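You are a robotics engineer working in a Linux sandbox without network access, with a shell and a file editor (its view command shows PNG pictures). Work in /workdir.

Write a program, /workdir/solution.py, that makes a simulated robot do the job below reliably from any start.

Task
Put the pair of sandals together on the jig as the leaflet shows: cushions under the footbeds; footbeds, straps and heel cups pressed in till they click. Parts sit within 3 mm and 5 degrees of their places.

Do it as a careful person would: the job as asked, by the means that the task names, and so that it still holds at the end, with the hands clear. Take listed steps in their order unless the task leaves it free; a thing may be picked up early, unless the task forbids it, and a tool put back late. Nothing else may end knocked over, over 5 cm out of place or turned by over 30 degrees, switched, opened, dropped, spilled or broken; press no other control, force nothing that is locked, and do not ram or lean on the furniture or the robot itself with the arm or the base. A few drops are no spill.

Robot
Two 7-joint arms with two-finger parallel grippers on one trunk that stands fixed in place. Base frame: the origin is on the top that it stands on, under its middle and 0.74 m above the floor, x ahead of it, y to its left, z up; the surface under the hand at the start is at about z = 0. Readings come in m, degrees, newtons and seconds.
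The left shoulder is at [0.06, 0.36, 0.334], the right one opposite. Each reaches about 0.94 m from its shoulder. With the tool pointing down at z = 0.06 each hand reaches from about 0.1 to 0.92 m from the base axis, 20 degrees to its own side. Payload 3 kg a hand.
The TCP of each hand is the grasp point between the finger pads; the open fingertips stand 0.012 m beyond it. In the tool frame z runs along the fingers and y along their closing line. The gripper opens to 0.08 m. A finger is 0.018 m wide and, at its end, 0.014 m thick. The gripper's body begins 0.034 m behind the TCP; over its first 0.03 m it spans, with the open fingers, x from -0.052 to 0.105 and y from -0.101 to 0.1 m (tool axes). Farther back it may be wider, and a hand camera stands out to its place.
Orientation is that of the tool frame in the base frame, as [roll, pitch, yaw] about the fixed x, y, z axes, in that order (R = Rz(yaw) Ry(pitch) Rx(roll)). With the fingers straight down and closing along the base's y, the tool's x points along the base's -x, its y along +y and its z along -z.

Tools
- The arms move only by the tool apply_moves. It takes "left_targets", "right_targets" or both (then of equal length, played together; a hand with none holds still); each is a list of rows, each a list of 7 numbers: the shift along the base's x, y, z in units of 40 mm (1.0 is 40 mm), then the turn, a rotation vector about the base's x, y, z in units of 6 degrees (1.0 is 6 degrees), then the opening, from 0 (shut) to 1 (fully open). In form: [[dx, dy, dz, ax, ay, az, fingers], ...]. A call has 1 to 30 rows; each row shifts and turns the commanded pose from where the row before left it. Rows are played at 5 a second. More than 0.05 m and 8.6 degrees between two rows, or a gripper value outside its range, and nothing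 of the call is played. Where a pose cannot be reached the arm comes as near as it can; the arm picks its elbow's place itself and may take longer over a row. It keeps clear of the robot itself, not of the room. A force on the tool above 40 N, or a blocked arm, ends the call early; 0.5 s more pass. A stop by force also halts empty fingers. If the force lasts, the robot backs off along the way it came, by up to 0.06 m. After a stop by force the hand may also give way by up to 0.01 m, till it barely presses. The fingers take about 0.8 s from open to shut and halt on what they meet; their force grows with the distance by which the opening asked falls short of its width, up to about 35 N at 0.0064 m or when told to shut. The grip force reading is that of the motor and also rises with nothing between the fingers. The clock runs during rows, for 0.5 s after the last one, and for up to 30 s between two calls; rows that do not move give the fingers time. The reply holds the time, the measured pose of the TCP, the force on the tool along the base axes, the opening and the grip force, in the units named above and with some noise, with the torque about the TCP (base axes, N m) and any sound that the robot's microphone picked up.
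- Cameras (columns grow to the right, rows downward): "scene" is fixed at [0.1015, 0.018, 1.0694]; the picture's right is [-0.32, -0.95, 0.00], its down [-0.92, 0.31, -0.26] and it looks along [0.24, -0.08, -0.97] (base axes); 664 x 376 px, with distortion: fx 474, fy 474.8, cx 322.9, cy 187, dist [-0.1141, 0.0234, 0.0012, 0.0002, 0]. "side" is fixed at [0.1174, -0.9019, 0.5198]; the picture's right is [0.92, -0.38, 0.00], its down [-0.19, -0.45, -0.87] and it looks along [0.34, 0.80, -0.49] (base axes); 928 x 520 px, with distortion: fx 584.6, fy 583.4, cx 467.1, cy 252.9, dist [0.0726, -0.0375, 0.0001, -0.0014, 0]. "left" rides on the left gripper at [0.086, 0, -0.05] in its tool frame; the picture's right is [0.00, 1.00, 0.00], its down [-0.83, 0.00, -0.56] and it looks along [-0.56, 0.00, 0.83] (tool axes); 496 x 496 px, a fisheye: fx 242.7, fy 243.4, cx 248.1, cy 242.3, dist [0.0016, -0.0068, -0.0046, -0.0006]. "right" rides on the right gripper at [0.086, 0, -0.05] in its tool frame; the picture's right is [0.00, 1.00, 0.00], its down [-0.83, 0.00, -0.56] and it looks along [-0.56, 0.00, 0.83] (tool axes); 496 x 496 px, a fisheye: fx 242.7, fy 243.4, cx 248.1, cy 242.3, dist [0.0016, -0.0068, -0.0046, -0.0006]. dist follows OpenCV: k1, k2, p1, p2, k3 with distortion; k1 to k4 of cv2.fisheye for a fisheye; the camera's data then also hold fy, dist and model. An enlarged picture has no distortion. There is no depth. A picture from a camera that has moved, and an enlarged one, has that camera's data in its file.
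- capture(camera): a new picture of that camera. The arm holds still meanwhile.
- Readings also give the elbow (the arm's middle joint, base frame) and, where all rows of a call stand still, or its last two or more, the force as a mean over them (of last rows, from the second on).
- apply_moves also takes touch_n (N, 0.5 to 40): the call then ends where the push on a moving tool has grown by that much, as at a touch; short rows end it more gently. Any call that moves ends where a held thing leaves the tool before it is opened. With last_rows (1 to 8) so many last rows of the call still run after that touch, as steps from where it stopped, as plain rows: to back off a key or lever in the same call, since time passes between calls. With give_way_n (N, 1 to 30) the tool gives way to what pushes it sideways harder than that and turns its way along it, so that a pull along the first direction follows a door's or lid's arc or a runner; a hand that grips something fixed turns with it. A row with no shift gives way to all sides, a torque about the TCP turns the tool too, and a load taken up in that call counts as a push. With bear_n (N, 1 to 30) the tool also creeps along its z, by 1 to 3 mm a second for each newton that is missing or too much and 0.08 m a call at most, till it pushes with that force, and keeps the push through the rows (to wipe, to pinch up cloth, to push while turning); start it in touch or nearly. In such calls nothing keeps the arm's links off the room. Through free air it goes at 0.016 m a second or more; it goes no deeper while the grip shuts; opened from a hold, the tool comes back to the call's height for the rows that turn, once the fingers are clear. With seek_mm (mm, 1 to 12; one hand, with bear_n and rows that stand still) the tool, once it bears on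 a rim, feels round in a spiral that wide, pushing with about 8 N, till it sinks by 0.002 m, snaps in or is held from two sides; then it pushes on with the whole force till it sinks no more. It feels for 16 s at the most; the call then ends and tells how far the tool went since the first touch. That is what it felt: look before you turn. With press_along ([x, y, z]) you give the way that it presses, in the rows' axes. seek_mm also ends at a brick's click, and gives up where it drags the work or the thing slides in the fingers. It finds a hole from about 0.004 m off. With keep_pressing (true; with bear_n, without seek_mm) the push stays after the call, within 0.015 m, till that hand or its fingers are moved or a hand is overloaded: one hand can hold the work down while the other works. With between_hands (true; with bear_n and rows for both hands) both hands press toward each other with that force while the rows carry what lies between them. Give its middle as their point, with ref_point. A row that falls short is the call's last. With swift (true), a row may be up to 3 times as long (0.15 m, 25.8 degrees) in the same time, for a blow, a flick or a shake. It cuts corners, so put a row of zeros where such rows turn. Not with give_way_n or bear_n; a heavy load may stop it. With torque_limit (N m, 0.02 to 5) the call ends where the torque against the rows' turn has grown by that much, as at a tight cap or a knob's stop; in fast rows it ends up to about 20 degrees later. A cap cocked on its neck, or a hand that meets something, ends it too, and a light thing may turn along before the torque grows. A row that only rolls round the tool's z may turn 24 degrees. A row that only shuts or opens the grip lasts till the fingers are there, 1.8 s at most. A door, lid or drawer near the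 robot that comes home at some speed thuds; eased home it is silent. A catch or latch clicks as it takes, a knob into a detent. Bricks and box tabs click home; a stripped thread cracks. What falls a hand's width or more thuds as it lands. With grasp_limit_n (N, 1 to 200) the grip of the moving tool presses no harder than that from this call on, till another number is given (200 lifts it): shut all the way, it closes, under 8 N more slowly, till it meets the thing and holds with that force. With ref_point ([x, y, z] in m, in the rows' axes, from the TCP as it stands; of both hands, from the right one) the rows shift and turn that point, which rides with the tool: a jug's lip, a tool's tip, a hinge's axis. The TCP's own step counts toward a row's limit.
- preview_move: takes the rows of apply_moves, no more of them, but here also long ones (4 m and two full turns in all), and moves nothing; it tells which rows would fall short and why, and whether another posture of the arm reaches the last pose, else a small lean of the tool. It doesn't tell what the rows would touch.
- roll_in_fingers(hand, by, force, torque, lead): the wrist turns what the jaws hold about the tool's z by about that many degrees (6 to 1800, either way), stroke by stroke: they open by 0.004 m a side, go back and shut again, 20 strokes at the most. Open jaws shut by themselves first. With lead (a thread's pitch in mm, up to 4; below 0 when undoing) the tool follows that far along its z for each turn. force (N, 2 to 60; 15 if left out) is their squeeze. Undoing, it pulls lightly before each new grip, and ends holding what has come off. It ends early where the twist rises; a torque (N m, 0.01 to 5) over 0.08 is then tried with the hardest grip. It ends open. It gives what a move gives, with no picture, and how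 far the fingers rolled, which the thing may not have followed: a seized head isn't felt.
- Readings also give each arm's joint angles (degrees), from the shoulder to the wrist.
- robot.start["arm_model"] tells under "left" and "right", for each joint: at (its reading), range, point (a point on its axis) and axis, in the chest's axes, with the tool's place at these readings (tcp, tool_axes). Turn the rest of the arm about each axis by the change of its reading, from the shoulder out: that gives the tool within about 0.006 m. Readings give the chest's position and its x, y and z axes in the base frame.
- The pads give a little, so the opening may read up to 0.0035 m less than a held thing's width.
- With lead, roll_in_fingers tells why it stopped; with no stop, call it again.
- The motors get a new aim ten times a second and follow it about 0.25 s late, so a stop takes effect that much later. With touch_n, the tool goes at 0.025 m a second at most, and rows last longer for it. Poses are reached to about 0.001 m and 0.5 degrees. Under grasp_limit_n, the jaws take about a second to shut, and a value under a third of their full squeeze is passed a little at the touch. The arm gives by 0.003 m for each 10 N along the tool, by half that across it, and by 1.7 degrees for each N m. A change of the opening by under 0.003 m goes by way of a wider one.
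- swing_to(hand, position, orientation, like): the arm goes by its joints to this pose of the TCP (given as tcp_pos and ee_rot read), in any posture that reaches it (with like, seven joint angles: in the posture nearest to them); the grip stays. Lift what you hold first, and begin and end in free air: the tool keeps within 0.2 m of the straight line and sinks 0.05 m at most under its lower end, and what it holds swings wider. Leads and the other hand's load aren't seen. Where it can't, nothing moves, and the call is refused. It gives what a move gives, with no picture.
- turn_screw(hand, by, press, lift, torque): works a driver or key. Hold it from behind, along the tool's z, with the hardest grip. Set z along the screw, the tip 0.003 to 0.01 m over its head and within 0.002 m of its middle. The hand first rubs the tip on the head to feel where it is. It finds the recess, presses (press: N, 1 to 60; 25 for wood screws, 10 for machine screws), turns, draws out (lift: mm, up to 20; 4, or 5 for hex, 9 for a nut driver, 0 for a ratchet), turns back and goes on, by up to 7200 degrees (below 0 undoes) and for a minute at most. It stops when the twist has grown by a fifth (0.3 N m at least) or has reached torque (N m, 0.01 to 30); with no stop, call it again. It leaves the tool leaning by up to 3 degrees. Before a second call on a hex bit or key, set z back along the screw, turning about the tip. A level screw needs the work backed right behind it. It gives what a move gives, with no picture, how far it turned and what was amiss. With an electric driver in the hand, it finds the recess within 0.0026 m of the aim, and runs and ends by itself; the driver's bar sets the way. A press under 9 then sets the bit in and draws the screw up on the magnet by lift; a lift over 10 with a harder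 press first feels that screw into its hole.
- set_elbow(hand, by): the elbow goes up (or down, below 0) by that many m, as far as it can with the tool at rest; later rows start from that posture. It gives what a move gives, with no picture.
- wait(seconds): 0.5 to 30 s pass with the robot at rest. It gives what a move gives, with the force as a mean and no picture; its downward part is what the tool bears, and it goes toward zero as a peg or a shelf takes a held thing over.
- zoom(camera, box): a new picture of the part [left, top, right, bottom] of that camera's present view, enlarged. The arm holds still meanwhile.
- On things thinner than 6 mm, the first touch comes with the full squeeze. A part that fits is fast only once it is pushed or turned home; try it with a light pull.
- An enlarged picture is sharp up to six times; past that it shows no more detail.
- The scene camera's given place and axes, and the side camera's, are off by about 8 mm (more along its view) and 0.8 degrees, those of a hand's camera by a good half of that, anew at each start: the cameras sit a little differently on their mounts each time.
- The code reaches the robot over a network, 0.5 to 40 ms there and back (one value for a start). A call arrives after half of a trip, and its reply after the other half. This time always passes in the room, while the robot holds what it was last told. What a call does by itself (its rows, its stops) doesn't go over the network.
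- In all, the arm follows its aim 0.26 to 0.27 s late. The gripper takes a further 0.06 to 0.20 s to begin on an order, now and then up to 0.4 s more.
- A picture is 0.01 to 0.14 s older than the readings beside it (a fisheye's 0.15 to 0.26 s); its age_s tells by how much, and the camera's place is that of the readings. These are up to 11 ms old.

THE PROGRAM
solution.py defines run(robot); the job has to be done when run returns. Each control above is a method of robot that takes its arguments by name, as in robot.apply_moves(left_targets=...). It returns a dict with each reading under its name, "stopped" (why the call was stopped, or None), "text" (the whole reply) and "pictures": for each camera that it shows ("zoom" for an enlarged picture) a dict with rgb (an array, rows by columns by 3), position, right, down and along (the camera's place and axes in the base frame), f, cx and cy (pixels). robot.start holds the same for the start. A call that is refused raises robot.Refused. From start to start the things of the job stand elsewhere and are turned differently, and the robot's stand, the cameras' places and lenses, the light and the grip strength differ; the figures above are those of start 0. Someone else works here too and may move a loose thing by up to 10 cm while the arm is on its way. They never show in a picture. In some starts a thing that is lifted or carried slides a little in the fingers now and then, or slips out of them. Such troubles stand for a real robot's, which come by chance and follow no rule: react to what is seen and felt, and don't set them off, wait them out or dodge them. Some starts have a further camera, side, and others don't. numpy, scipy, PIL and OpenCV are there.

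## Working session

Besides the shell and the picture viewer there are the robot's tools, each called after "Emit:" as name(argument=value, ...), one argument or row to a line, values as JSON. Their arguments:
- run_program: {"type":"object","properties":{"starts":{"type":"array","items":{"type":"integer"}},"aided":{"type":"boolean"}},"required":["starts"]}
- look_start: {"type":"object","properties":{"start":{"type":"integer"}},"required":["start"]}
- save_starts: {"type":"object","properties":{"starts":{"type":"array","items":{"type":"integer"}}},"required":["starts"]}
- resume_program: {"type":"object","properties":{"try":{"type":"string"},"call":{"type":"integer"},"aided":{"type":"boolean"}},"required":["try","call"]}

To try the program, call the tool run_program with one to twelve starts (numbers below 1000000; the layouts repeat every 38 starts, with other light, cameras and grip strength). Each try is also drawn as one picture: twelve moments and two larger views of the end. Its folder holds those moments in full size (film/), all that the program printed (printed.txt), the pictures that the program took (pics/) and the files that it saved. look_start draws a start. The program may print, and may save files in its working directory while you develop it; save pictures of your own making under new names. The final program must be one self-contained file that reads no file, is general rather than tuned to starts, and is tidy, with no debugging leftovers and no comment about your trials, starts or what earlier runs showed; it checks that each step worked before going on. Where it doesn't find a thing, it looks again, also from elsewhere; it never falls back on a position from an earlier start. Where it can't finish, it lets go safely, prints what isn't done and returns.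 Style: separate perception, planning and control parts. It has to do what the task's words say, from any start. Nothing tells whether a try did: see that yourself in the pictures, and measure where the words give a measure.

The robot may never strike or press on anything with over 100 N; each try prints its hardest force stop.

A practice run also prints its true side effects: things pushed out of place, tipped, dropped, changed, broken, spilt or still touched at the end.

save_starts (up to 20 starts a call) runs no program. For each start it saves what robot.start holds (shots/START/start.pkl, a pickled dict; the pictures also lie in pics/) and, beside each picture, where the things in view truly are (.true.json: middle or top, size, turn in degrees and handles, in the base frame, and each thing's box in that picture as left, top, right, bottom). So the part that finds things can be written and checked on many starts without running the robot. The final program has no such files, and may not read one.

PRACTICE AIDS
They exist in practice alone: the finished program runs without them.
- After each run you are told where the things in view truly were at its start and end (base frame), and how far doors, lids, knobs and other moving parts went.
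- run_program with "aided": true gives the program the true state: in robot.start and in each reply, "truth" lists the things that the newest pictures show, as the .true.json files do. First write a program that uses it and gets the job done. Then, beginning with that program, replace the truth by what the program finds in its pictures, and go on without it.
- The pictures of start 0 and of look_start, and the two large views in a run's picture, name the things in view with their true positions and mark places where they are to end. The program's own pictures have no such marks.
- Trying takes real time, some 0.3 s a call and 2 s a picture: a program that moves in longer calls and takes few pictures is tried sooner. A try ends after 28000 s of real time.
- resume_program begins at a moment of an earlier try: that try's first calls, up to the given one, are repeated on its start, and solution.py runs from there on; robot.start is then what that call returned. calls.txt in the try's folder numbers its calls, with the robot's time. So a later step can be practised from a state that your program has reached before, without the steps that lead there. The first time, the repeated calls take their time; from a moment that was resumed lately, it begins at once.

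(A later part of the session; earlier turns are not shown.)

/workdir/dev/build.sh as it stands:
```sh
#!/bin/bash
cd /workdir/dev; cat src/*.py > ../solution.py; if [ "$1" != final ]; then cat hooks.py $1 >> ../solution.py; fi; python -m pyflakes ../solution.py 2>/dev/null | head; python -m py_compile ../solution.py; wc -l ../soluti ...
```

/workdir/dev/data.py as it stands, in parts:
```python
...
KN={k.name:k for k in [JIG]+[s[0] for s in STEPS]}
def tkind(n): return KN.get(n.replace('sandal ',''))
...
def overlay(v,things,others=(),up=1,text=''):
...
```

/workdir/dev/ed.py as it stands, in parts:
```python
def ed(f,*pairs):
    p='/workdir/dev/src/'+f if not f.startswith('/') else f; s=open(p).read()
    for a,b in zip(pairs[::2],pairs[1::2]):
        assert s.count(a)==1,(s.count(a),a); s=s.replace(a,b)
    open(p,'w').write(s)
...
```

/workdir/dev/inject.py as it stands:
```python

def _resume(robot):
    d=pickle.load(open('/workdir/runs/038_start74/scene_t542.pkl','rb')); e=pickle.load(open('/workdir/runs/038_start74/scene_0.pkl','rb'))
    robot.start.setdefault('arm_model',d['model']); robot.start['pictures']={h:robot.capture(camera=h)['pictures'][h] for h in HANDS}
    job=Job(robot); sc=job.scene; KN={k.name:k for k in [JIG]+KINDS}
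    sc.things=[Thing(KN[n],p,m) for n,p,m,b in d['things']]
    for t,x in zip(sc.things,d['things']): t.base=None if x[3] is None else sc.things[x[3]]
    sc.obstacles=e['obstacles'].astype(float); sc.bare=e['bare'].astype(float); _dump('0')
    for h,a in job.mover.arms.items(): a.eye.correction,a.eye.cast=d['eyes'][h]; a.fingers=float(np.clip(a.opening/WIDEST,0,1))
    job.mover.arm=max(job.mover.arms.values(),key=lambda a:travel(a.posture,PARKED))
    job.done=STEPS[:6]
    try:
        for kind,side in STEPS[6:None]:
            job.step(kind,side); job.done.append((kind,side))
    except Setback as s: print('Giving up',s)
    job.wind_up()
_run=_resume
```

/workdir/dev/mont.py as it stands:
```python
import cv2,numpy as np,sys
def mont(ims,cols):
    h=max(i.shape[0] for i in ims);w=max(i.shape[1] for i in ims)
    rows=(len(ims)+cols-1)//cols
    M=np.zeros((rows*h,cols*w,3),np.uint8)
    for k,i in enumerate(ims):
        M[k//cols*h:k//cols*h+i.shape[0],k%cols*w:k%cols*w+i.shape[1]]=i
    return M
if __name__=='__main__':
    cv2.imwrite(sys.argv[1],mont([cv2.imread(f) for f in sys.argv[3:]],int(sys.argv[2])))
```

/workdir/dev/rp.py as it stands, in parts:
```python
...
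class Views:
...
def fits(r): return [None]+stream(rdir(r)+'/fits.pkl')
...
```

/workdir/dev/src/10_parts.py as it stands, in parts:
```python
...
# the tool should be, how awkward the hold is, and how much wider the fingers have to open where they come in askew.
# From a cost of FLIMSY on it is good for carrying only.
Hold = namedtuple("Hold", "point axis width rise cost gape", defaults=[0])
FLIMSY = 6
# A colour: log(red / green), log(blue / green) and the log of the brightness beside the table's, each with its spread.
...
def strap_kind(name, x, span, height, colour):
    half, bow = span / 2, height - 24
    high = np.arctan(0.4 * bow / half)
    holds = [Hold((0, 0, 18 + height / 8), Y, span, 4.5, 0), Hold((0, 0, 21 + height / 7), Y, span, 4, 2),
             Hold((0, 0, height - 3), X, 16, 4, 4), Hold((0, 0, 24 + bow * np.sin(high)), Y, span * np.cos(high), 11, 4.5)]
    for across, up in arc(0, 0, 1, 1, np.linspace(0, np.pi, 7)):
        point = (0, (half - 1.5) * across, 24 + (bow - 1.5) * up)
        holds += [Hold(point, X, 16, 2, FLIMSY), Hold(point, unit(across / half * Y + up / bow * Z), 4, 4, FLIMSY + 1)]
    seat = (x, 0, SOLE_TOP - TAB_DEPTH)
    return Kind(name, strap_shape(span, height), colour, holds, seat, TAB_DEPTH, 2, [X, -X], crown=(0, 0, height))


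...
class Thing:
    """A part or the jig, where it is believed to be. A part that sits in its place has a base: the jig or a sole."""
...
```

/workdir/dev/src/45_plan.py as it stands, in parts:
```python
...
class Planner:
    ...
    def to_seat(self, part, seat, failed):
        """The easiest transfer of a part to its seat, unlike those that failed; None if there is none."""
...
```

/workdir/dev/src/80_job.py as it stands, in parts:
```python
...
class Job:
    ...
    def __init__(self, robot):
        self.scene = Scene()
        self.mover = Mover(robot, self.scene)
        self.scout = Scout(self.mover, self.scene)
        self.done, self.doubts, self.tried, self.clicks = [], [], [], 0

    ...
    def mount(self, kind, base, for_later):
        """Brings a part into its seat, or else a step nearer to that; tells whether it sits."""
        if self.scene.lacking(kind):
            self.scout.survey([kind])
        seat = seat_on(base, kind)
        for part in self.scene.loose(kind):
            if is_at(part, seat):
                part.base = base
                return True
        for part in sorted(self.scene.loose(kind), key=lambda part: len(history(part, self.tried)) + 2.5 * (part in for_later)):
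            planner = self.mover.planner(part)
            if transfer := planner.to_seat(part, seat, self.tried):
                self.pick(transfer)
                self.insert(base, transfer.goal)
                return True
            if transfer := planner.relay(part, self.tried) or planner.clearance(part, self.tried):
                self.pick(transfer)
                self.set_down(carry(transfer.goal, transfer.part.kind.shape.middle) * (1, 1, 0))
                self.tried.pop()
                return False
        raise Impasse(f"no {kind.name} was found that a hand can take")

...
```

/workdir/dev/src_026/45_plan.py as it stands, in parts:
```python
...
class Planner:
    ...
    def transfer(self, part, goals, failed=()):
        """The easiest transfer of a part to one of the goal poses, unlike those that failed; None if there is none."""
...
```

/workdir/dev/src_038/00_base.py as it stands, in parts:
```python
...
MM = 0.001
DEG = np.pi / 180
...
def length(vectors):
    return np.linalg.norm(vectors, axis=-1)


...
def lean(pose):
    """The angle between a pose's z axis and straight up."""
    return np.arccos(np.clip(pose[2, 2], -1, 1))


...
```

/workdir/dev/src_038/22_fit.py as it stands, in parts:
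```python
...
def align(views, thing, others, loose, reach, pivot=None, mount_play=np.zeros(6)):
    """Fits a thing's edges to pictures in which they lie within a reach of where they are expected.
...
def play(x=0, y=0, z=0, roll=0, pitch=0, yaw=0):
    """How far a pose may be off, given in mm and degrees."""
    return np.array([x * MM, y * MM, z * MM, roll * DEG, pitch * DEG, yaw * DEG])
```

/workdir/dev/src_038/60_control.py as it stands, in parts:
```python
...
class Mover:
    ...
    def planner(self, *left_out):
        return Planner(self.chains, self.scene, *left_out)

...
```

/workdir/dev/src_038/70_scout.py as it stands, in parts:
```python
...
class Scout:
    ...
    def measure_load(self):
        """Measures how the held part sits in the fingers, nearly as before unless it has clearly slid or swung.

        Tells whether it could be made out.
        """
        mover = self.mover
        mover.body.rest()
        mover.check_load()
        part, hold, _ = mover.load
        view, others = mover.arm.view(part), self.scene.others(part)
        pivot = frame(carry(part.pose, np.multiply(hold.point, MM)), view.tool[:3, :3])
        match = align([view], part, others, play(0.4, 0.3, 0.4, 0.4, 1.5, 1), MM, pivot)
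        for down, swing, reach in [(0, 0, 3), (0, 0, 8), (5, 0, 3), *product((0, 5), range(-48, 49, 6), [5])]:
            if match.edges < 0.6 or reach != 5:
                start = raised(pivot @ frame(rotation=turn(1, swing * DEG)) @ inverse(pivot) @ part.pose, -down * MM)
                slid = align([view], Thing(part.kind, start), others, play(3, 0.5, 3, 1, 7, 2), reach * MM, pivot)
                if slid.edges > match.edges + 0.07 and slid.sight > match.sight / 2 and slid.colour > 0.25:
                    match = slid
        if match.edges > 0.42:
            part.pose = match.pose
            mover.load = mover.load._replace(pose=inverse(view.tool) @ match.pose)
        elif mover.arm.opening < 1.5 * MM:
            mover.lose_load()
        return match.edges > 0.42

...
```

```bash
cd /workdir/runs/040_start74; sed -n '97,102p;152,190p;285,290p' dev.txt | cut -c1-200
```

```text
  663.4     swing   [0.3358, -0.3422, 0.1313] F [-0.5, 0.1, 0.7] op 0.0156   [ 13.  -3. -10. 155.   1.  62.   3.]
  664.4   #25 measure_load toe strap e0.91 c0.95 s0.94 d [ 0.1  0.2  0.3  0.1 -0.2  0.3] TRUE-err [-1.5  0.2 -7.5] yaw 0.2 tilt 0.3/20 
  664.4   #26 track right sole e0.84 c0.90 s0.64 d [ 0.2 -1.3  0.2 -0.   0.   0. ] TRUE-err [-0.9  0.1  0.4] yaw -0.2 tilt 0.1/0 
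  666.8     apply 8x [  0.6  -1.1 -35.2] f0 {'touch_n': 6} [0.3375, -0.3428, 0.1011] F [-0.6, -1.0, 1.0] op 0.0156 row 8 (right hand): TOUCH  
  667.7     apply 2x [ 0.   0.  30.1] f0  [0.3373, -0.344, 0.1317] F [0.6, 0.2, -0.8] op 0.0156   
  667.7 SETBACK in insert : the hand met something on its way down [ 12.  -3. -10. 155.   1.  62.   3.]
  733.4     swing   [0.2175, -0.3817, 0.135] F [-0.5, 0.6, 0.1] op 0.0156   [60. 66. 20. 48. 16. 81. 65.]
  734.4   #40 measure_load instep strap e0.92 c0.89 s0.98 d [-0.1  0.1  0.   0.  -0.1 -0.1] TRUE-err [-1.1 -0.3  2.7] yaw -0.3 tilt 0.1/5 
  734.4   #41 track left sole e0.89 c0.96 s0.58 d [-0.1 -0.9  0.4 -0.  -0.  -0.7] TRUE-err [-0.7 -0.1  0.8] yaw 0.2 tilt 0.0/0 
  736.9     apply 8x [  0.4  -1.  -35.1] f0 {'touch_n': 6} [0.2193, -0.383, 0.1007] F [0.6, 0.5, 0.5] op 0.0156   
  737.9   #42 measure_load instep strap e0.93 c0.87 s1.00 d [ 0.   0.1 -0.1  0.1 -0.2  0.2] TRUE-err [-1.  -0.5  2.3] yaw 0.3 tilt 0.3/5 
  737.9   #43 track left sole e0.94 c0.95 s0.52 d [-0.1 -0.1 -0.1  0.  -0.   0. ] TRUE-err [ 0.2 -0.3  0.7] yaw 0.2 tilt 0.0/0 
  738.8     apply 1x [-0.8  0.1 -2.9] f0 {'touch_n': 8} [0.2188, -0.3824, 0.0964] F [-0.8, -0.2, 0.3] op 0.0156   
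  740.9     apply 11x [ -0.2  -0.1 -16.8] f0 {'touch_n': 5} [0.2184, -0.3825, 0.0883] F [0.3, 0.2, -1.1] op 0.0156 row 8 (left hand): TOUCH  
  741.7     apply 1x [ 0.2  0.  11.8] f0  [0.2194, -0.3828, 0.1007] F [0.0, 0.0, -0.9] op 0.0156   
  742.8   #44 measure_load instep strap e0.93 c0.87 s0.94 d [ 0.1  0.1 -0.   0.  -0.2 -0.1] TRUE-err [-1.1  0.3  2. ] yaw -0.2 tilt 0.1/5 
  742.8   #45 track left sole e0.94 c0.95 s0.52 d [-0.1 -0.2 -0.  -0.  -0.  -0. ] TRUE-err [0.1 0.5 0.7] yaw 0.2 tilt 0.0/0 
  743.7     apply 1x [-1.6  0.1 -3.6] f0 {'touch_n': 8} [0.2189, -0.3827, 0.0977] F [0.8, 0.7, -0.5] op 0.0156   
  744.4     apply 1x [-1.1 -0.1 -0.6] f0 {'touch_n': 8} [0.2173, -0.3823, 0.0969] F [1.6, 0.0, 1.3] op 0.0156   
  745.1     apply 1x [ 0.5 -0.5  0.2] f0 {'touch_n': 8} [0.2174, -0.3824, 0.0969] F [3.4, 1.0, 1.8] op 0.0156   
  745.9     apply 1x [ 0.4 -0.4  0.2] f0 {'touch_n': 8} [0.2175, -0.3826, 0.0971] F [3.2, 0.4, 1.2] op 0.0156   
  747.8     apply 11x [  0.3  -0.2 -17.5] f0 {'touch_n': 5} [0.2172, -0.3826, 0.0888] F [1.1, 1.0, 0.7] op 0.0156 row 7 (left hand): TOUCH  
  748.5     apply 1x [ 1.3 -0.2 11.3] f0  [0.2182, -0.3836, 0.1002] F [0.2, 0.4, -1.1] op 0.0156   
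  749.5   #46 measure_load instep strap e0.93 c0.88 s0.94 d [-0.1  0.1 -0.2  0.1 -0.1  0.1] TRUE-err [-1.5 -0.3  2.1] yaw 0.1 tilt 0.1/5 
  749.5   #47 track left sole e0.52 c0.69 s0.53 d [-1.4  0.8 -0.   0.  -0.   0.3] TRUE-err [-0.4  1.2 -9.4] yaw 0.6 tilt 0.0/3 
  750.4     apply 1x [-0.2  1.5 -2.8] f0 {'touch_n': 8} [0.2181, -0.3821, 0.0985] F [-0.2, 0.1, 0.1] op 0.0156   
  752.5     apply 11x [ -0.1   0.1 -18.7] f0 {'touch_n': 5} [0.2176, -0.3818, 0.0878] F [0.2, 0.8, 0.3] op 0.0156 row 8 (left hand): TOUCH  
  753.4     apply 2x [-0.3 -0.2 12.5] f0  [0.2178, -0.3818, 0.0999] F [1.2, -0.6, -0.4] op 0.0156   
  754.4   #48 measure_load instep strap e0.93 c0.88 s0.95 d [-0.1 -0.   0.2  0.2  0.1  0.2] TRUE-err [-1.2 -0.1  2.1] yaw -0.1 tilt 0.2/5 
  754.4   #49 track left sole e0.91 c0.93 s0.52 d [-0.5  0.   0.   0.   0.   0.2] TRUE-err [0.2 0.3 0.7] yaw -0.2 tilt 0.0/0 
  755.4     apply 1x [-0.7  1.  -3.7] f0 {'touch_n': 8} [0.2171, -0.3809, 0.0966] F [0.4, 0.3, 0.3] op 0.0156   
  757.4     apply 11x [ -0.3  -0.2 -16.9] f0 {'touch_n': 5} [0.2169, -0.3818, 0.0876] F [0.5, 0.3, 1.3] op 0.0156 row 8 (left hand): TOUCH  
  758.6     apply 2x [-0.1 -0.  12.6] f0  [0.216, -0.3809, 0.1009] F [1.0, 0.5, -2.4] op 0.0156   
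  759.6   #50 measure_load instep strap e0.93 c0.89 s0.97 d [ 0.3 -0.   0.1 -0.1 -0.1 -0.2] TRUE-err [-0.7  0.1  2.1] yaw 0.5 tilt 0.3/5 
  759.6   #51 track left sole e0.51 c0.61 s0.54 d [-1.6 -0.4  0.1  0.  -0.   0.1] TRUE-err [ -0.4  -1.1 -11.2] yaw -0.1 tilt 0.0/2 
  760.5     apply 1x [-0.9 -2.1 -3.5] f0 {'touch_n': 8} [0.2163, -0.3823, 0.0978] F [1.7, 4.3, 1.1] op 0.0156   
  762.5     apply 11x [ -1.3  -0.6 -18.1] f0 {'touch_n': 5} [0.2159, -0.3841, 0.0892] F [1.9, 0.8, -0.4] op 0.0156 row 7 (left hand): TOUCH  
  763.2     apply 1x [-0.9  1.9 11. ] f0  [0.2134, -0.3833, 0.1006] F [1.6, -2.4, -0.4] op 0.0156   
  764.2   #52 measure_load instep strap e0.92 c0.87 s0.94 d [ 1.6  0.2  0.   0.  -1.3 -0.1] TRUE-err [-0.9 -0.1  2.6] yaw -0.2 tilt 1.3/3 
  764.2   #53 track left sole e0.57 c0.68 s0.54 d [-0.7  1.6  0.3 -0.   0.   0.3] TRUE-err [-0.1  2.5 -9.9] yaw 0.3 tilt 0.0/4 
  765.1     apply 1x [-1.2  2.4 -2.8] f0 {'touch_n': 8} [0.2139, -0.3816, 0.099] F [2.9, -4.2, 0.4] op 0.0156   
  766.5     apply 11x [ -1.4   0.9 -19.1] f0 {'touch_n': 5} [0.2147, -0.3812, 0.0932] F [1.6, -1.5, -0.8] op 0.0156 row 4 (left hand): TOUCH ['heard: snap'] 
  767.6     apply 1x [0. 0. 0.] f30  [0.2146, -0.381, 0.0942] F [0.7, 1.1, -0.9] op 0.0293  ['heard: pop'] 
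  768.5     apply 2x [ 0.   0.  41.1] f30  [0.215, -0.379, 0.1358] F [-0.4, -0.1, 0.2] op 0.0293   
  768.5 step ======== instep strap 1 real 284 cpu 19
  882.2   #78 measure_load heel cup e0.79 c0.92 s0.67 d [-0.3 -0.5  0.1  0.1  0.   0.5] TRUE-err [-1.3 -0.8 -0.2] yaw -2.8 tilt 0.1/1 
  882.2   #79 track left sole e0.65 c0.87 s0.49 d [-0.  -1.4  0.4 -0.  -0.  -0.1] TRUE-err [-0.4 -0.9 -4.5] yaw 0.5 tilt 0.0/3 
  883.2     apply 1x [-0.2 -0.6 -1.5] f0 {'touch_n': 8} [0.2107, -0.4732, 0.1472] F [0.7, 0.4, -0.5] op 0.0054   
  886.2     apply 11x [ -0.    0.6 -54.4] f0 {'touch_n': 6} [0.2106, -0.4728, 0.096] F [0.1, -0.7, -0.2] op 0.0054 row 11 (right hand): TOUCH  
  887.3     apply 3x [ 0.   0.  51.2] f0  [0.2114, -0.4704, 0.1484] F [0.6, 0.3, -0.5] op 0.0054   
  887.3 SETBACK in insert : the hand met something on its way down [  4. -18. -31. 167. -22.  71.  -3.]
```

```bash
cd /workdir/dev; cat > holdstat.py <<'E'
import glob,re,collections,sys
C=collections.defaultdict(list)
for f in sorted(sum((glob.glob(f'/workdir/runs/{a}*/dev.txt') for a in sys.argv[1:]),[])):
    L=open(f).read().split('\n')
    for i,l in enumerate(L):
        m=re.search(r' pick (\w+) (.*?(strap|cup)) at .* hold \[(.*?)\] w(\d+) tilt (\d+)',l)
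        if m:
            res='ok'; ins=False; tl=[]; pl=0
            for k in L[i+1:]:
                if k.endswith(' insert '): ins=True
                if ' pick ' in k and 'SETBACK' not in k or ' step ' in k: break
                if 'SETBACK' in k: res=k.split(':')[1][:45]; break
                if "'touch_n': 5" in k: pl+=1
                t=re.search(r'#(\d+) measure_load.*tilt ([\d.]+)/(\d+)',k)
                if t and abs(float(t[2])-int(t[3]))>1.5: tl.append(t.groups())
            if ins: C[(m[3],'X' if int(m[5])<17 else 'Y')].append('ok' if res=='ok' and not tl and pl==1 else f"{f.split('/')[3]} {res} pl{pl} {tl[:1]}")
for k in sorted(C):
    print(k,C[k].count('ok'))
    for x in C[k]:
        if x!='ok' and 'slipped' not in x: print('   ',x)
E
python holdstat.py 02 03 04; cat src/22_fit.py; sed -n '/^def trace_edges/,$p' src/20_view.py
```

```text
('cup', 'X') 8
    038_start41 ok pl1 [('125', '4.2', '0')]
    040_start74  the hand met something on its way down [  4. pl0 []
    040_start74 ok pl2 []
('cup', 'Y') 39
    031_start21 ok pl3 []
    032_start18 ok pl1 [('149', '0.2', '2')]
    032_start32 ok pl1 [('129', '2.2', '0')]
    032_start34 ok pl1 [('127', '2.6', '1')]
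    032_start37  it doesn't go into its place [ -74.  -19.    pl9 []
    032_start6 ok pl2 []
    032_start6 ok pl1 [('137', '1.9', '0')]
    040_start74  the arm falls short of a pose [-77. -18.  22 pl0 []
    040_start74  the arm falls short of a pose [-74. -15.  17 pl0 []
    040_start74  the arm falls short of a pose [-72. -15.  16 pl0 []
    040_start74 ok pl1 [('124', '0.6', '4')]
('strap', 'X') 12
    032_start19 ok pl2 []
    032_start2  the hand met something on its way down [ 12. pl0 [('107', '7.7', '1')]
    032_start27  it doesn't go into its place [ 46.  10.   9. pl9 [('176', '5.6', '0')]
    032_start27  it doesn't go into its place [ 49.  12.   6. pl3 []
    038_start49  the hand met something on its way down [ 28. pl0 []
    040_start74  the hand met something on its way down [ 12. pl0 [('24', '19.9', '1')]
    040_start74 ok pl6 [('39', '4.6', '1')]
('strap', 'Y') 159
    027_start27 ok pl2 []
    027_start5 ok pl3 []
    031_start15 ok pl2 []
    031_start21  it doesn't sit right [  3.   6.  -2. 146.    pl1 [('97', '5.6', '2')]
    031_start21 ok pl2 []
    031_start27 ok pl2 []
    031_start29 ok pl2 []
    031_start30 ok pl2 []
    032_start19 ok pl3 []
    032_start27  the robot refused a call (row 1 steps farthe pl1 [('95', '59.0', '4')]
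    032_start27  the instep strap can't be made out in the fi pl1 [('107', '52.4', '0')]
    032_start27  it doesn't go into its place [  45.   14.    pl3 []
    032_start27  it doesn't go into its place [ 56.  15.  -3. pl9 [('131', '3.8', '0')]
    032_start27  it doesn't go into its place [  1.   5.  43. pl3 []
    032_start27  it doesn't go into its place [ 54.  10.   2. pl9 [('223', '1.4', '3')]
    032_start27  it doesn't go into its place [ 71.  11. -14. pl9 [('258', '0.3', '2')]
    032_start31  it doesn't sit right [-10.  -3.  29. 158.  1 pl1 []
    032_start34 ok pl2 []
    038_start39  the ankle strap doesn't sit right [ 46.  52. pl1 []
    038_start39  the ankle strap doesn't go into its place [  pl9 []
    038_start39  the ankle strap can't be put in as it sits i pl0 [('137', '36.7', '6')]
    038_start39  the ankle strap doesn't go into its place [  pl2 []
    038_start39  the ankle strap doesn't go into its place [  pl2 []
    038_start39  the ankle strap doesn't go into its place [  pl2 []
    038_start39  the ankle strap doesn't go into its place [  pl2 []
    038_start39  the ankle strap doesn't go into its place [5 pl2 []
    038_start39  the ankle strap doesn't go into its place [  pl2 []
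    038_start41 ok pl2 []
    038_start43 ok pl3 []
    038_start47  the toe strap doesn't sit right [  2.  -8.   pl1 []
    038_start47  the ankle strap can't be put in as it sits i pl0 []
    038_start52  the ankle strap can't be put in as it sits i pl0 []
    038_start52  the ankle strap doesn't sit right [-64. -32. pl1 []
    038_start52  the ankle strap doesn't go into its place [- pl4 []
    038_start52  the ankle strap can't be put in as it sits i pl0 []
    038_start52 ok pl3 []


# A match of a model with pictures: the shares of its edges that were met, of its colour and of it that was in sight.
Match = namedtuple("Match", "pose edges colour sight")
# What was found across a model's edges: their points, how a shift of each moves it across its edge in the picture,
# how it moves when blur swells the outline, and the distances and strengths of the edges in the picture near it.
Trace = namedtuple("Trace", "points pulls swells distances strengths")


def facing_edges(shape, pose, lens, every=1):
    """A shape's edges that may show from a lens: points, directions, outward normals, styles and which are outlines."""
    points, along, normal_a, normal_b = (shape.edges[::every] @ pose[:3, :3].T).transpose(1, 0, 2)
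    points, styles = points + pose[:3, 3], shape.styles[::every]
    faces_a, faces_b = dot(normal_a, lens - points) > 0, dot(normal_b, lens - points) > 0
    outline = faces_a != faces_b
    keep = outline | (faces_a & ((dot(normal_a, normal_b) < 0.75) | (styles == DRAWN)))
    return points[keep], along[keep], unit(normal_a + normal_b)[keep], styles[keep], outline[keep]


def trace_edges(view, thing, others, scale):
    """Searches across each visible edge of a thing, as far as three times a scale, for edges in the picture."""
    lens = view.pose[:3, 3]
    points, along, outward, styles, outline = facing_edges(thing.kind.shape, thing.pose, lens)
    across = np.cross(along, unit(points - lens))
    seen = view.sees(points + 1.3 * MM * outward, [thing, *others]) & (length(across) > 0.2)
    swells = (outline * np.sign(dot(across, outward)))[seen]
    points, along, across, styles = points[seen], along[seen], across[seen], styles[seen]
    step = scale / 3
    distances = step * np.arange(-11, 12)
    image = blurred(view.colours, max(0.6, 0.8 * step / view.pixel_size(thing.middle)))
    lines = points[:, None] + distances[:, None] * unit(across)[:, None]
    profile = np.mean([sample(image, view.project(lines + aside * MM * along[:, None])) for aside in (-1, 0, 1)], axis=0)
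    before, here, after = profile[:, :-4], profile[:, 2:-2], profile[:, 4:]
    contrast = np.where((styles == DRAWN)[:, None], (before + after - 2 * here)[..., 2].clip(0),
                        1.5 * length(profile[:, 3:-1] - profile[:, 1:-3]))
    before, here, after = contrast[:, :-2], contrast[:, 1:-1], contrast[:, 2:]
    peaks = (here > before) & (here >= after)
    distances = distances[3:-3] + step * (after - before) / np.where(peaks, 4 * here - 2 * before - 2 * after, np.inf)
    strengths = peaks * here ** 2 / (here ** 2 + 0.07 ** 2) * here / (here.max(1, keepdims=True) + 1e-6)
    return Trace(points, across, swells, distances, strengths)


def leverage(pivot, trace):
    """How far each edge moves across itself for a shift along or a turn about each axis of a pivot."""
    pulls = unit(trace.pulls) @ pivot[:3, :3]
    return np.c_[pulls, np.cross(carry(inverse(pivot), trace.points), pulls)]


def align(views, thing, others, loose, reach, pivot=None, mount_play=np.zeros(6)):
    """Fits a thing's edges to pictures in which they lie within a reach of where they are expected.

    loose tells how far it may be off along and about the axes of the pivot (by default the base's, at its middle).
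    With mount_play the error of the camera's mount is fitted as well.
    """
    pivot = frame(thing.middle) if pivot is None else pivot
    spread, state, eye = np.r_[loose, mount_play, 0.2 * MM], np.zeros(13), views[0].eye
    spread[5] *= thing.kind.turns != ROUND
    correction, trial = eye.correction, Thing(thing.kind, thing.pose)
    finest = max(0.25 * MM, 1.3 * min(view.pixel_size(thing.middle) for view in views))
    coarsest = max(reach / 2, finest)
    for scale in [*np.geomspace(coarsest, finest, 2 + int(2 * np.log(coarsest / finest))), finest]:
        traces = [trace_edges(view, trial, others, scale) for view in views]
        slopes = spread * np.concatenate([np.c_[leverage(pivot, trace), -leverage(view.tool, trace), trace.swells]
                                          for view, trace in zip(views, traces)]) / scale
        _, pulls, _, distances, strengths = map(np.concatenate, zip(*traces))
        targets, sizes = distances / scale + (slopes @ state)[:, None], length(pulls)
        for width in (1.5, 1.2, 1, 1, 0.8, 0.8):
            nearness = strengths * np.exp(-0.5 * ((targets - (slopes @ state)[:, None]) / width) ** 2)
            total = nearness.sum(1) + 1e-9
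            weighted = slopes.T * (sizes * total / (total + 0.15) * 120 / (len(sizes) + 120))
            state = np.linalg.solve(weighted @ slopes + np.eye(13), weighted @ (dot(nearness, targets) / total))
        trial.pose = pivot @ nudge((spread * state)[:6]) @ inverse(pivot) @ thing.pose
        eye.correction = nudge((spread * state)[6:12]) @ correction
    met = (strengths * np.exp(-0.5 * (distances / max(finest, 0.8 * MM)) ** 2)).max(1, initial=0)
    core = carry(trial.pose, thing.kind.shape.core)
    colours = np.concatenate([view.likeness(thing.kind.colour, view.project(core))[view.sees(core, others)]
                              for view in views])
    return Match(trial.pose, met @ sizes / (sizes.sum() + 1), colours.sum() / (len(colours) + 1),
                 len(colours) / len(core) / len(views))


def play(x=0, y=0, z=0, roll=0, pitch=0, yaw=0):
    """How far a pose may be off, given in mm and degrees."""
    return np.array([x * MM, y * MM, z * MM, roll * DEG, pitch * DEG, yaw * DEG])
```

```bash
cd /workdir/dev; grep -E "#(24|39) " ../runs/040_start74/dev.txt; grep -E "#107 " ../runs/032_start2/dev.txt;  cat > t_x.py <<'E'
from rp import *
ims=[]
for r,n in (('040_start74',24),('040_start74',39),('032_start2',107)):
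    f=fits(r)[n]; v=Views(r)[f['views'][0]]; k=KN[f['kind']]
    for p in (f['pose'],f['out'][0]):
        ims.append(overlay(v,[Thing(k,p)],up=1,text=f'{r} {n}'))
mont(ims,'/workdir/pics/m1.png') if 0 else cv2.imwrite('/workdir/pics/m1.png',np.hstack([cv2.resize(i,None,fx=560/i.shape[0],fy=560/i.shape[0]) for i in ims]))
E
python t_x.py
```

```text
  660.0   #24 measure_load*1 toe strap e0.94 c0.91 s0.98 d [  7.1   4.8  -5.4  10.5 -16.6  -0.1] TRUE-err [ 1.4  1.5 -7.3] yaw -0.1 tilt 19.9/1 
  730.5   #39 measure_load*1 instep strap e0.93 c0.85 s0.97 d [ 1.2 -0.2  2.6 -2.1 -4.1 -0.3] TRUE-err [-0.5  0.5  2.6] yaw 0.4 tilt 4.6/1 
  851.8   #107 measure_load*1 toe strap e0.94 c0.85 s0.95 d [-0.2 -2.4 -1.7 -7.9 -0.8 -0.7] TRUE-err [ 0.  -0.2 -3.3] yaw -0.4 tilt 7.7/1 
```

View /workdir/pics/m1.png

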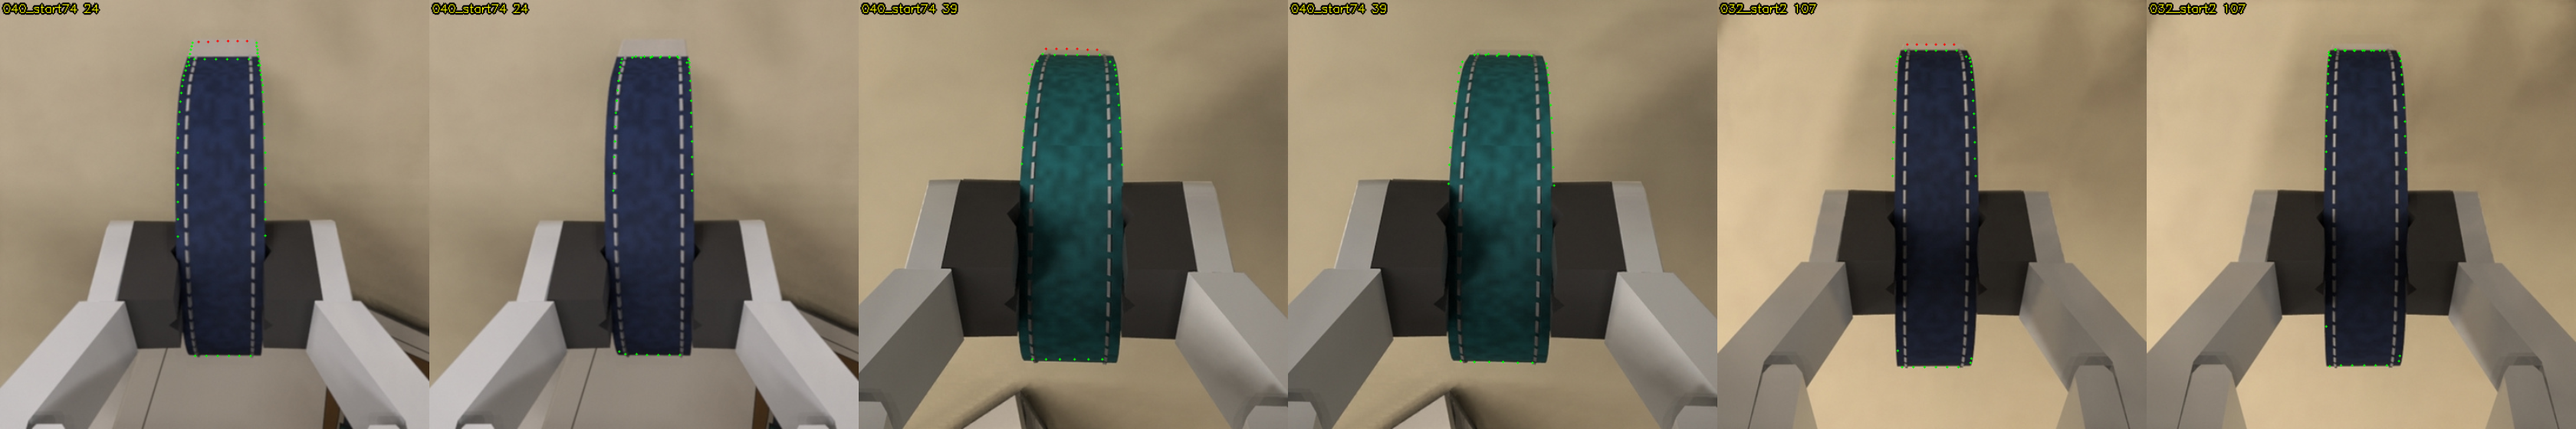

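```bash
cd /workdir/dev; grep -n "Match(" src/*; python - <<'E'
from ed import *
ed('22_fit.py','''# A match of a model with pictures: the shares of its edges that were met, of its colour and of it that was in sight.
Match = namedtuple("Match", "pose edges colour sight")''','''# A match of a model with pictures: the shares of its edges that were met, of its colour and of it that was in sight,
# and the number of edge samples that were met.
Match = namedtuple("Match", "pose edges colour sight support")''','len(colours) / len(core) / len(views))','len(colours) / len(core) / len(views), met @ sizes)')
E
./build.sh; cat > t_slid.py <<'E'
from rp import *
import sys
from multiprocessing import Pool
def err(f,k,p):
    L=[t for t in f['truth'] or [] if tkind(t['name']) is k]
    if not L: return None
    m=Thing(k,p).middle; t=min(L,key=lambda t:length(m-t['centre']))
    return f"{length(m-t['centre'])/MM:5.1f}mm {abs(lean(p)/DEG-t['tilt']):4.1f}deg"
def one(d):
    r=d.split('/')[-1]; V=None; o=[]
    for n,f in enumerate(fits(r)):
        if f and f['who'] in('measure_load*1','measure_load*2'):
            V=V or Views(r); v=V[f['views'][0]]; k=KN[f['kind']]; O=[Thing(KN[a],p) for a,p in f['others']]
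            a=align([v],Thing(k,f['pose']),O,play(0.4, 0.3, 0.4, 0.4, 1.5, 1),MM,f['pivot']); b=align([v],Thing(k,f['pose']),O,f['loose'],f['reach'],f['pivot'])
            o.append((b.support/a.support,f"{r} #{n} {k.name:14s} e {a.edges:.2f}>{b.edges:.2f} sup {a.support:.0f}>{b.support:.0f} err {err(f,k,a.pose)} > {err(f,k,b.pose)}"))
    return o
o=sorted(sum(Pool(6).map(one,sorted(glob.glob('/workdir/runs/03[128]_*')+glob.glob('/workdir/runs/040_*'))),[]))
print(len(o))
for x in o[:45]: print(f'{x[0]:.2f}',x[1])
E
timeout 550 python t_slid.py
```

```text
src/22_fit.py:78:    return Match(trial.pose, met @ sizes / (sizes.sum() + 1), colours.sum() / (len(colours) + 1),
2360 ../solution.py
45
1.00 031_start15 #44 heel cushion   e 0.85>0.85 sup 57>57 err   1.1mm  4.1deg >   1.1mm  4.1deg
1.00 031_start17 #130 heel cup       e 0.78>0.78 sup 61>61 err 457.8mm  0.2deg > 457.8mm  0.2deg
1.00 031_start21 #97 toe strap      e 0.52>0.52 sup 51>51 err   3.7mm  1.1deg >   3.7mm  1.1deg
1.00 031_start25 #64 heel cushion   e 0.88>0.88 sup 58>58 err   0.9mm  2.9deg >   0.9mm  2.9deg
1.00 031_start29 #93 instep strap   e 0.23>0.23 sup 14>14 err   6.7mm 12.3deg >   6.7mm 12.3deg
1.00 031_start29 #94 instep strap   e 0.62>0.62 sup 44>44 err   4.3mm  7.3deg >   4.3mm  7.3deg
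1.00 031_start30 #94 toe strap      e 0.56>0.56 sup 79>79 err   5.0mm  0.0deg >   5.0mm  0.0deg
1.00 031_start8 #36 heel cushion   e 0.77>0.77 sup 54>54 err   1.3mm  3.1deg >   1.3mm  3.1deg
1.00 032_start18 #100 toe strap      e 0.69>0.69 sup 28>28 err   1.4mm  1.8deg >   1.4mm  1.8deg
1.00 032_start18 #101 toe strap      e 0.85>0.85 sup 63>63 err   8.2mm  3.3deg >   8.2mm  3.3deg
1.00 032_start18 #148 heel cup       e 0.82>0.82 sup 63>63 err   0.8mm  0.4deg >   0.8mm  0.4deg
1.00 032_start19 #94 instep strap   e 0.50>0.50 sup 29>29 err   4.1mm  8.7deg >   4.1mm  8.7deg
1.00 032_start19 #95 instep strap   e 0.68>0.68 sup 39>39 err   3.7mm  6.0deg >   3.7mm  6.0deg
1.00 032_start2 #107 toe strap      e 0.86>0.86 sup 41>41 err   1.8mm  0.5deg >   1.8mm  0.5deg
1.00 032_start2 #111 toe strap      e 0.78>0.78 sup 40>40 err   3.3mm  6.3deg >   3.3mm  6.3deg
1.00 032_start2 #123 instep strap   e 0.61>0.61 sup 85>85 err   4.2mm  0.6deg >   4.2mm  0.6deg
1.00 032_start2 #16 right sole     e 0.26>0.26 sup 49>49 err   6.1mm  9.3deg >   6.1mm  9.3deg
1.00 032_start2 #160 heel cup       e 0.53>0.53 sup 29>29 err 347.2mm  0.5deg > 347.2mm  0.5deg
1.00 032_start2 #17 right sole     e 0.62>0.62 sup 112>112 err   2.8mm  1.5deg >   2.8mm  1.5deg
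1.00 032_start27 #216 instep strap   e 0.36>0.36 sup 53>53 err  12.1mm  0.6deg >  12.1mm  0.6deg
1.00 032_start27 #262 instep strap   e 0.68>0.68 sup 79>79 err   0.5mm  2.6deg >   0.5mm  2.6deg
1.00 032_start27 #264 instep strap   e 0.65>0.65 sup 73>73 err   0.8mm  2.4deg >   0.8mm  2.4deg
1.00 032_start27 #266 instep strap   e 0.63>0.63 sup 73>73 err   0.7mm  2.3deg >   0.7mm  2.3deg
1.00 032_start31 #134 heel cup       e 0.68>0.68 sup 52>52 err   0.6mm  3.0deg >   0.6mm  3.0deg
1.00 032_start31 #21 heel cushion   e 0.87>0.87 sup 58>58 err   0.7mm  3.5deg >   0.7mm  3.5deg
1.00 032_start31 #74 toe strap      e 0.67>0.67 sup 51>51 err   7.9mm  3.9deg >   7.9mm  3.9deg
1.00 032_start31 #85 toe strap      e 0.55>0.55 sup 85>85 err   4.3mm  0.8deg >   4.3mm  0.8deg
1.00 032_start32 #100 instep strap   e 0.53>0.53 sup 77>77 err   6.3mm  0.6deg >   6.3mm  0.6deg
1.00 032_start32 #131 heel cup       e 0.76>0.76 sup 59>59 err 113.8mm  0.5deg > 113.8mm  0.5deg
1.00 032_start32 #80 toe strap      e 0.52>0.52 sup 75>75 err   3.3mm  2.0deg >   3.3mm  2.0deg
1.00 032_start32 #87 toe strap      e 0.69>0.69 sup 92>92 err   1.2mm  1.9deg >   1.2mm  1.9deg
1.00 032_start34 #127 heel cup       e 0.75>0.75 sup 61>61 err   1.0mm  0.5deg >   1.0mm  0.5deg
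1.00 032_start36 #107 left footbed   e 0.78>0.78 sup 128>128 err   1.9mm  0.5deg >   1.9mm  0.5deg
1.00 032_start36 #113 left footbed   e 0.61>0.61 sup 100>100 err   2.1mm  1.2deg >   2.1mm  1.2deg
1.00 032_start36 #35 ball cushion   e 0.79>0.79 sup 67>67 err   1.3mm  2.6deg >   1.3mm  2.6deg
1.00 032_start37 #8 left sole      e 0.57>0.57 sup 123>123 err   1.9mm  1.0deg >   1.9mm  1.0deg
1.00 032_start37 #87 instep strap   e 0.54>0.54 sup 79>79 err   4.4mm  1.0deg >   4.4mm  1.0deg
1.00 038_start41 #125 heel cup       e 0.76>0.76 sup 60>60 err 111.7mm  0.6deg > 111.7mm  0.6deg
1.00 038_start42 #100 instep strap   e 0.60>0.60 sup 87>87 err   3.9mm  3.0deg >   3.9mm  3.0deg
1.00 038_start51 #29 ball cushion   e 0.84>0.84 sup 71>71 err   0.9mm  2.2deg >   0.9mm  2.2deg
1.00 038_start52 #149 ankle strap    e 0.47>0.47 sup 60>60 err  11.7mm  1.3deg >  11.7mm  1.3deg
1.00 040_start74 #115 heel cup       e 0.45>0.45 sup 26>26 err   1.6mm  2.0deg >   1.6mm  2.0deg
1.00 040_start74 #24 toe strap      e 0.84>0.84 sup 47>47 err   0.6mm  0.8deg >   0.6mm  0.8deg
1.00 040_start74 #39 instep strap   e 0.83>0.83 sup 33>33 err   0.7mm  0.8deg >   0.7mm  0.8deg
1.00 040_start74 #77 heel cup       e 0.46>0.46 sup 27>27 err   0.9mm  0.8deg >   0.9mm  0.8deg
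```

```bash
cd /workdir/dev; sed -i "s/O,f\['loose'\],f\['reach'\],f\['pivot'\])/O,play(3, 0.5, 3, 1, 7, 2),(3 if f['who'][-1]=='1' else 8)*MM,f['pivot'])/" t_slid.py; timeout 550 python t_slid.py | cut -c1-130
```

```text
45
0.62 032_start18 #101 toe strap      e 0.85>0.94 sup 63>39 err   8.2mm  3.3deg >   9.3mm  1.7deg
0.95 040_start74 #24 toe strap      e 0.84>0.94 sup 47>44 err   0.6mm  0.8deg >   7.6mm 18.9deg
1.04 032_start18 #148 heel cup       e 0.82>0.85 sup 63>66 err   0.8mm  0.4deg >   0.9mm  1.5deg
1.05 032_start34 #127 heel cup       e 0.75>0.79 sup 61>64 err   1.0mm  0.5deg >   0.6mm  1.6deg
1.06 032_start27 #262 instep strap   e 0.68>0.75 sup 79>84 err   0.5mm  2.6deg >   0.2mm  0.2deg
1.08 031_start25 #64 heel cushion   e 0.88>0.95 sup 58>63 err   0.9mm  2.9deg >   0.7mm  0.9deg
1.08 031_start15 #44 heel cushion   e 0.85>0.91 sup 57>62 err   1.1mm  4.1deg >   1.0mm  0.1deg
1.09 032_start32 #131 heel cup       e 0.76>0.84 sup 59>64 err 113.8mm  0.5deg > 113.7mm  2.1deg
1.09 031_start8 #36 heel cushion   e 0.77>0.84 sup 54>59 err   1.3mm  3.1deg >   1.0mm  0.2deg
1.10 031_start17 #130 heel cup       e 0.78>0.85 sup 61>67 err 457.8mm  0.2deg > 457.7mm  0.7deg
1.10 032_start2 #107 toe strap      e 0.86>0.94 sup 41>45 err   1.8mm  0.5deg >   3.3mm  6.7deg
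1.10 032_start31 #21 heel cushion   e 0.87>0.95 sup 58>64 err   0.7mm  3.5deg >   1.8mm  1.3deg
1.12 040_start74 #39 instep strap   e 0.83>0.92 sup 33>37 err   0.7mm  0.8deg >   2.7mm  3.6deg
1.12 032_start27 #264 instep strap   e 0.65>0.75 sup 73>82 err   0.8mm  2.4deg >   0.9mm  0.5deg
1.13 038_start41 #125 heel cup       e 0.76>0.84 sup 60>67 err 111.7mm  0.6deg > 111.8mm  4.1deg
1.13 038_start51 #29 ball cushion   e 0.84>0.94 sup 71>81 err   0.9mm  2.2deg >   0.4mm  0.0deg
1.14 032_start27 #266 instep strap   e 0.63>0.75 sup 73>83 err   0.7mm  2.3deg >   0.7mm  0.2deg
1.14 032_start2 #111 toe strap      e 0.78>0.93 sup 40>45 err   3.3mm  6.3deg >   3.0mm  5.3deg
1.16 032_start32 #87 toe strap      e 0.69>0.81 sup 92>107 err   1.2mm  1.9deg >   0.5mm  0.2deg
1.18 032_start36 #35 ball cushion   e 0.79>0.92 sup 67>79 err   1.3mm  2.6deg >   1.1mm  0.1deg
1.19 032_start31 #74 toe strap      e 0.67>0.78 sup 51>60 err   7.9mm  3.9deg >   7.2mm  8.2deg
1.20 032_start36 #107 left footbed   e 0.78>0.93 sup 128>154 err   1.9mm  0.5deg >   1.5mm  0.4deg
1.25 032_start2 #17 right sole     e 0.62>0.81 sup 112>140 err   2.8mm  1.5deg >   0.9mm  0.2deg
1.25 032_start19 #95 instep strap   e 0.68>0.85 sup 39>49 err   3.7mm  6.0deg >   1.8mm  1.7deg
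1.27 032_start31 #134 heel cup       e 0.68>0.87 sup 52>66 err   0.6mm  3.0deg >   0.8mm  0.5deg
1.29 032_start19 #94 instep strap   e 0.50>0.66 sup 29>38 err   4.1mm  8.7deg >   3.6mm  6.2deg
1.33 038_start42 #100 instep strap   e 0.60>0.80 sup 87>115 err   3.9mm  3.0deg >   0.8mm  0.5deg
1.35 031_start21 #97 toe strap      e 0.52>0.66 sup 51>69 err   3.7mm  1.1deg >   0.6mm  3.6deg
1.45 031_start30 #94 toe strap      e 0.56>0.80 sup 79>115 err   5.0mm  0.0deg >   0.7mm  0.9deg
1.45 032_start2 #123 instep strap   e 0.61>0.86 sup 85>123 err   4.2mm  0.6deg >   0.4mm  0.1deg
1.46 032_start31 #85 toe strap      e 0.55>0.79 sup 85>124 err   4.3mm  0.8deg >   0.5mm  0.5deg
1.51 032_start36 #113 left footbed   e 0.61>0.90 sup 100>150 err   2.1mm  1.2deg >   0.8mm  0.3deg
1.52 032_start37 #8 left sole      e 0.57>0.82 sup 123>188 err   1.9mm  1.0deg >   0.4mm  0.2deg
1.55 032_start32 #80 toe strap      e 0.52>0.79 sup 75>116 err   3.3mm  2.0deg >   0.5mm  0.2deg
1.67 032_start37 #87 instep strap   e 0.54>0.86 sup 79>132 err   4.4mm  1.0deg >   0.9mm  0.4deg
1.68 040_start74 #77 heel cup       e 0.46>0.81 sup 27>45 err   0.9mm  0.8deg >   1.0mm  0.9deg
1.78 040_start74 #115 heel cup       e 0.45>0.77 sup 26>47 err   1.6mm  2.0deg >   0.6mm  1.5deg
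1.79 031_start29 #94 instep strap   e 0.62>0.76 sup 44>79 err   4.3mm  7.3deg >   3.5mm  5.9deg
1.87 038_start52 #149 ankle strap    e 0.47>0.79 sup 60>113 err  11.7mm  1.3deg >   0.3mm  0.5deg
1.88 032_start2 #160 heel cup       e 0.53>0.91 sup 29>54 err 347.2mm  0.5deg > 345.0mm  0.8deg
1.88 032_start32 #100 instep strap   e 0.53>0.87 sup 77>146 err   6.3mm  0.6deg >   0.8mm  0.4deg
1.90 032_start27 #216 instep strap   e 0.36>0.64 sup 53>100 err  12.1mm  0.6deg >   1.1mm  0.6deg
2.32 032_start18 #100 toe strap      e 0.69>0.87 sup 28>65 err   1.4mm  1.8deg >   8.0mm  3.2deg
2.33 032_start2 #16 right sole     e 0.26>0.62 sup 49>115 err   6.1mm  9.3deg >   1.7mm  0.8deg
2.92 031_start29 #93 instep strap   e 0.23>0.58 sup 14>41 err   6.7mm 12.3deg >   4.4mm  8.0deg
```

```bash
cd /workdir/dev; cp src_038/22_fit.py src/; python - <<'E'
from ed import *
ed('70_scout.py','if match.edges < 0.6 or reach != 5:','if match.edges < (0.6 if reach == 5 else 0.8):')
ed('10_parts.py','''# From a cost of FLIMSY on it is good for carrying only.
Hold = namedtuple("Hold", "point axis width rise cost gape", defaults=[0])
FLIMSY = 6''','''# At a cost of UNSURE the camera hardly sees how the part hangs, and from FLIMSY on the hold is good for carrying only.
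Hold = namedtuple("Hold", "point axis width rise cost gape", defaults=[0])
UNSURE, FLIMSY = 5.9, 6''','Hold((0, 0, height - 3), X, 16, 4, 4), Hold((0, 0, 24 + bow * np.sin(high)), Y, span * np.cos(high), 11, 4.5)]',
'''Hold((0, 0, 24 + bow * np.sin(high)), Y, span * np.cos(high), 11, 4.5),
             Hold((0, 0, height - 3), X, 16, 4, UNSURE)]''')
ed('80_job.py','self.done, self.doubts, self.tried, self.clicks = [], [], [], 0','self.done, self.doubts, self.tried, self.relayed, self.clicks = [], [], [], [], 0',
'''            if transfer := planner.to_seat(part, seat, self.tried):
''','''            transfer = planner.to_seat(part, seat, self.tried)
            if transfer and (transfer.hold.cost < UNSURE or part in self.relayed):
''','''                self.tried.pop()
''','''                self.relayed.append(self.tried.pop().part)
''')
E
python mkinject.py 038_start39 t624 12; python holdstat.py 03 >/dev/null; grep -h -A45 "pick .*strap.* w4[0-9] \|pick .*toe strap.* w6[0-9] \|pick .*instep.* w5[0-4] " ../runs/03[128]*/dev.txt | grep -E "pick|SETBACK|snap| insert" | cut -c1-130 | head -40
```

```text
2378 ../solution.py
590 622.9 s apply_moves
591 624.0 s apply_moves
  951.1 pick right ankle strap at [ 0.5  -0.38  0.03] lean 0 hold [ 0.  0. 45.] w46 tilt 23 cost 10.3 lift 0.050
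  972.1 insert 
  987.3     apply 11x [  0.2  -0.  -17. ] f0 {'touch_n': 5} [0.3017, -0.3467, 0.0869] F [0.1, -0.9, -0.3] op 0.0463 row 9 (right h
  990.5 pick left heel cup at [0.49 0.03 0.03] lean 0 hold [-6  0 29] w52 tilt 0 cost 3.4 lift 0.053
 1007.7 insert 
  576.5 pick right instep strap at [ 0.12 -0.23  0.01] lean 90 hold [ 0.  0. 37.] w51 tilt 53 cost 14.0 lift 0.050
  592.7 insert 
  607.1     apply 11x [ -0.   -0.1 -16.9] f0 {'touch_n': 5} [0.3534, -0.0464, 0.0676] F [-0.6, -0.1, 1.0] op 0.0545 row 11 (right 
  610.7 pick left ankle strap at [0.46 0.17 0.03] lean 0 hold [ 0.  0. 26.] w54 tilt 0 cost 1.3 lift 0.070
  628.9 insert 
  989.0 pick left instep strap at [ 0.44 -0.34  0.03] lean 0 hold [ 0.  0. 37.] w51 tilt 14 cost 8.5 lift 0.050
 1014.2 insert 
 1031.4     apply 11x [  0.5  -0.2 -17.3] f0 {'touch_n': 5} [0.2927, -0.2466, 0.0784] F [-0.5, 0.9, 0.0] op 0.051 row 11 (left han
 1034.5 pick left ankle strap at [ 0.46 -0.18  0.03] lean 0 hold [ 0.  0. 45.] w46 tilt 0 cost 5.7 lift 0.050
 1046.3 insert 
 1060.1     apply 11x [ -0.3  -0.2 -17.2] f0 {'touch_n': 5} [0.253, -0.1345, 0.0847] F [0.5, 0.8, 1.6] op 0.0469 row 11 (left hand
 1063.2 pick left ankle strap at [ 0.45 -0.25  0.03] lean 0 hold [ 0.  0. 26.] w54 tilt 0 cost 3.2 lift 0.070
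 1076.4 insert 
  589.6 pick right instep strap at [ 0.12 -0.23  0.01] lean 90 hold [ 0.  0. 37.] w51 tilt 53 cost 14.0 lift 0.050
  608.8 insert 
  632.7 SETBACK in insert : the robot refused a call (row 1 steps farther than a row can; nothing moved) [  18.   32.   16.  114. 
  650.5 pick right instep strap at [ 0.36 -0.29  0.01] lean 90 hold [ 0.  0. 37.] w51 tilt 48 cost 16.9 lift 0.050
  662.5 insert 
  677.8     apply 11x [  0.4   0.2 -18.2] f0 {'touch_n': 5} [0.3518, -0.0453, 0.0671] F [0.4, 0.0, -0.4] op 0.0544 row 8 (right ha
  684.8 SETBACK in insert : the instep strap can't be made out in the fingers [  -2.   21.   39.  128.   14.   69. -149.]
  700.4 SETBACK in set_down : the instep strap isn't where it was [ -10.   12.   18.  142.    4.   68. -173.]
  722.4 pick left instep strap at [ 0.36 -0.29  0.04] lean 0 hold [ 0.  0. 25.] w56 tilt 0 cost 1.5 lift 0.064
  654.2 pick left ankle strap at [ 0.5  -0.24  0.03] lean 0 hold [ 0.  0. 45.] w46 tilt 0 cost 6.0 lift 0.089
  675.4 insert 
  688.8     apply 11x [ -0.3  -0.3 -17.9] f0 {'touch_n': 5} [0.304, -0.2339, 0.0894] F [-0.4, -0.2, -0.2] op 0.0428 row 11 (left h
  692.0 pick left ankle strap at [ 0.49 -0.31  0.03] lean 0 hold [ 0.  0. 45.] w46 tilt 0 cost 6.8 lift 0.060
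  706.1 insert 
  718.2     apply 11x [ -0.   -0.3 -17.3] f0 {'touch_n': 5} [0.3045, -0.3461, 0.0884] F [-0.1, -0.4, 0.6] op 0.0435 row 11 (left h
  721.4 pick left heel cup at [0.07 0.09 0.03] lean 0 hold [-6  0 29] w52 tilt 14 cost 9.0 lift 0.055
  737.8 insert 
  614.4 pick left ankle strap at [ 0.5  -0.06  0.03] lean 0 hold [ 0.  0. 45.] w46 tilt 0 cost 5.7 lift 0.063
  632.3 insert 
  645.2     apply 11x [ -0.4  -0.1 -16.8] f0 {'touch_n': 5} [0.3029, -0.0349, 0.0855] F [-0.7, 0.8, 0.4] op 0.0459 row 11 (left ha
  647.3 pick left ankle strap at [ 0.5  -0.13  0.03] lean 0 hold [ 0.  0. 26.] w54 tilt 0 cost 3.2 lift 0.070
  661.4 insert 
```

```bash
cd /workdir/dev; python mkinject.py 038_start39 t658 12 13
```

```text
2378 ../solution.py
620 656.1 s apply_moves
621 657.1 s apply_moves
622 658.2 s apply_moves
623 659.8 s swing_to
```

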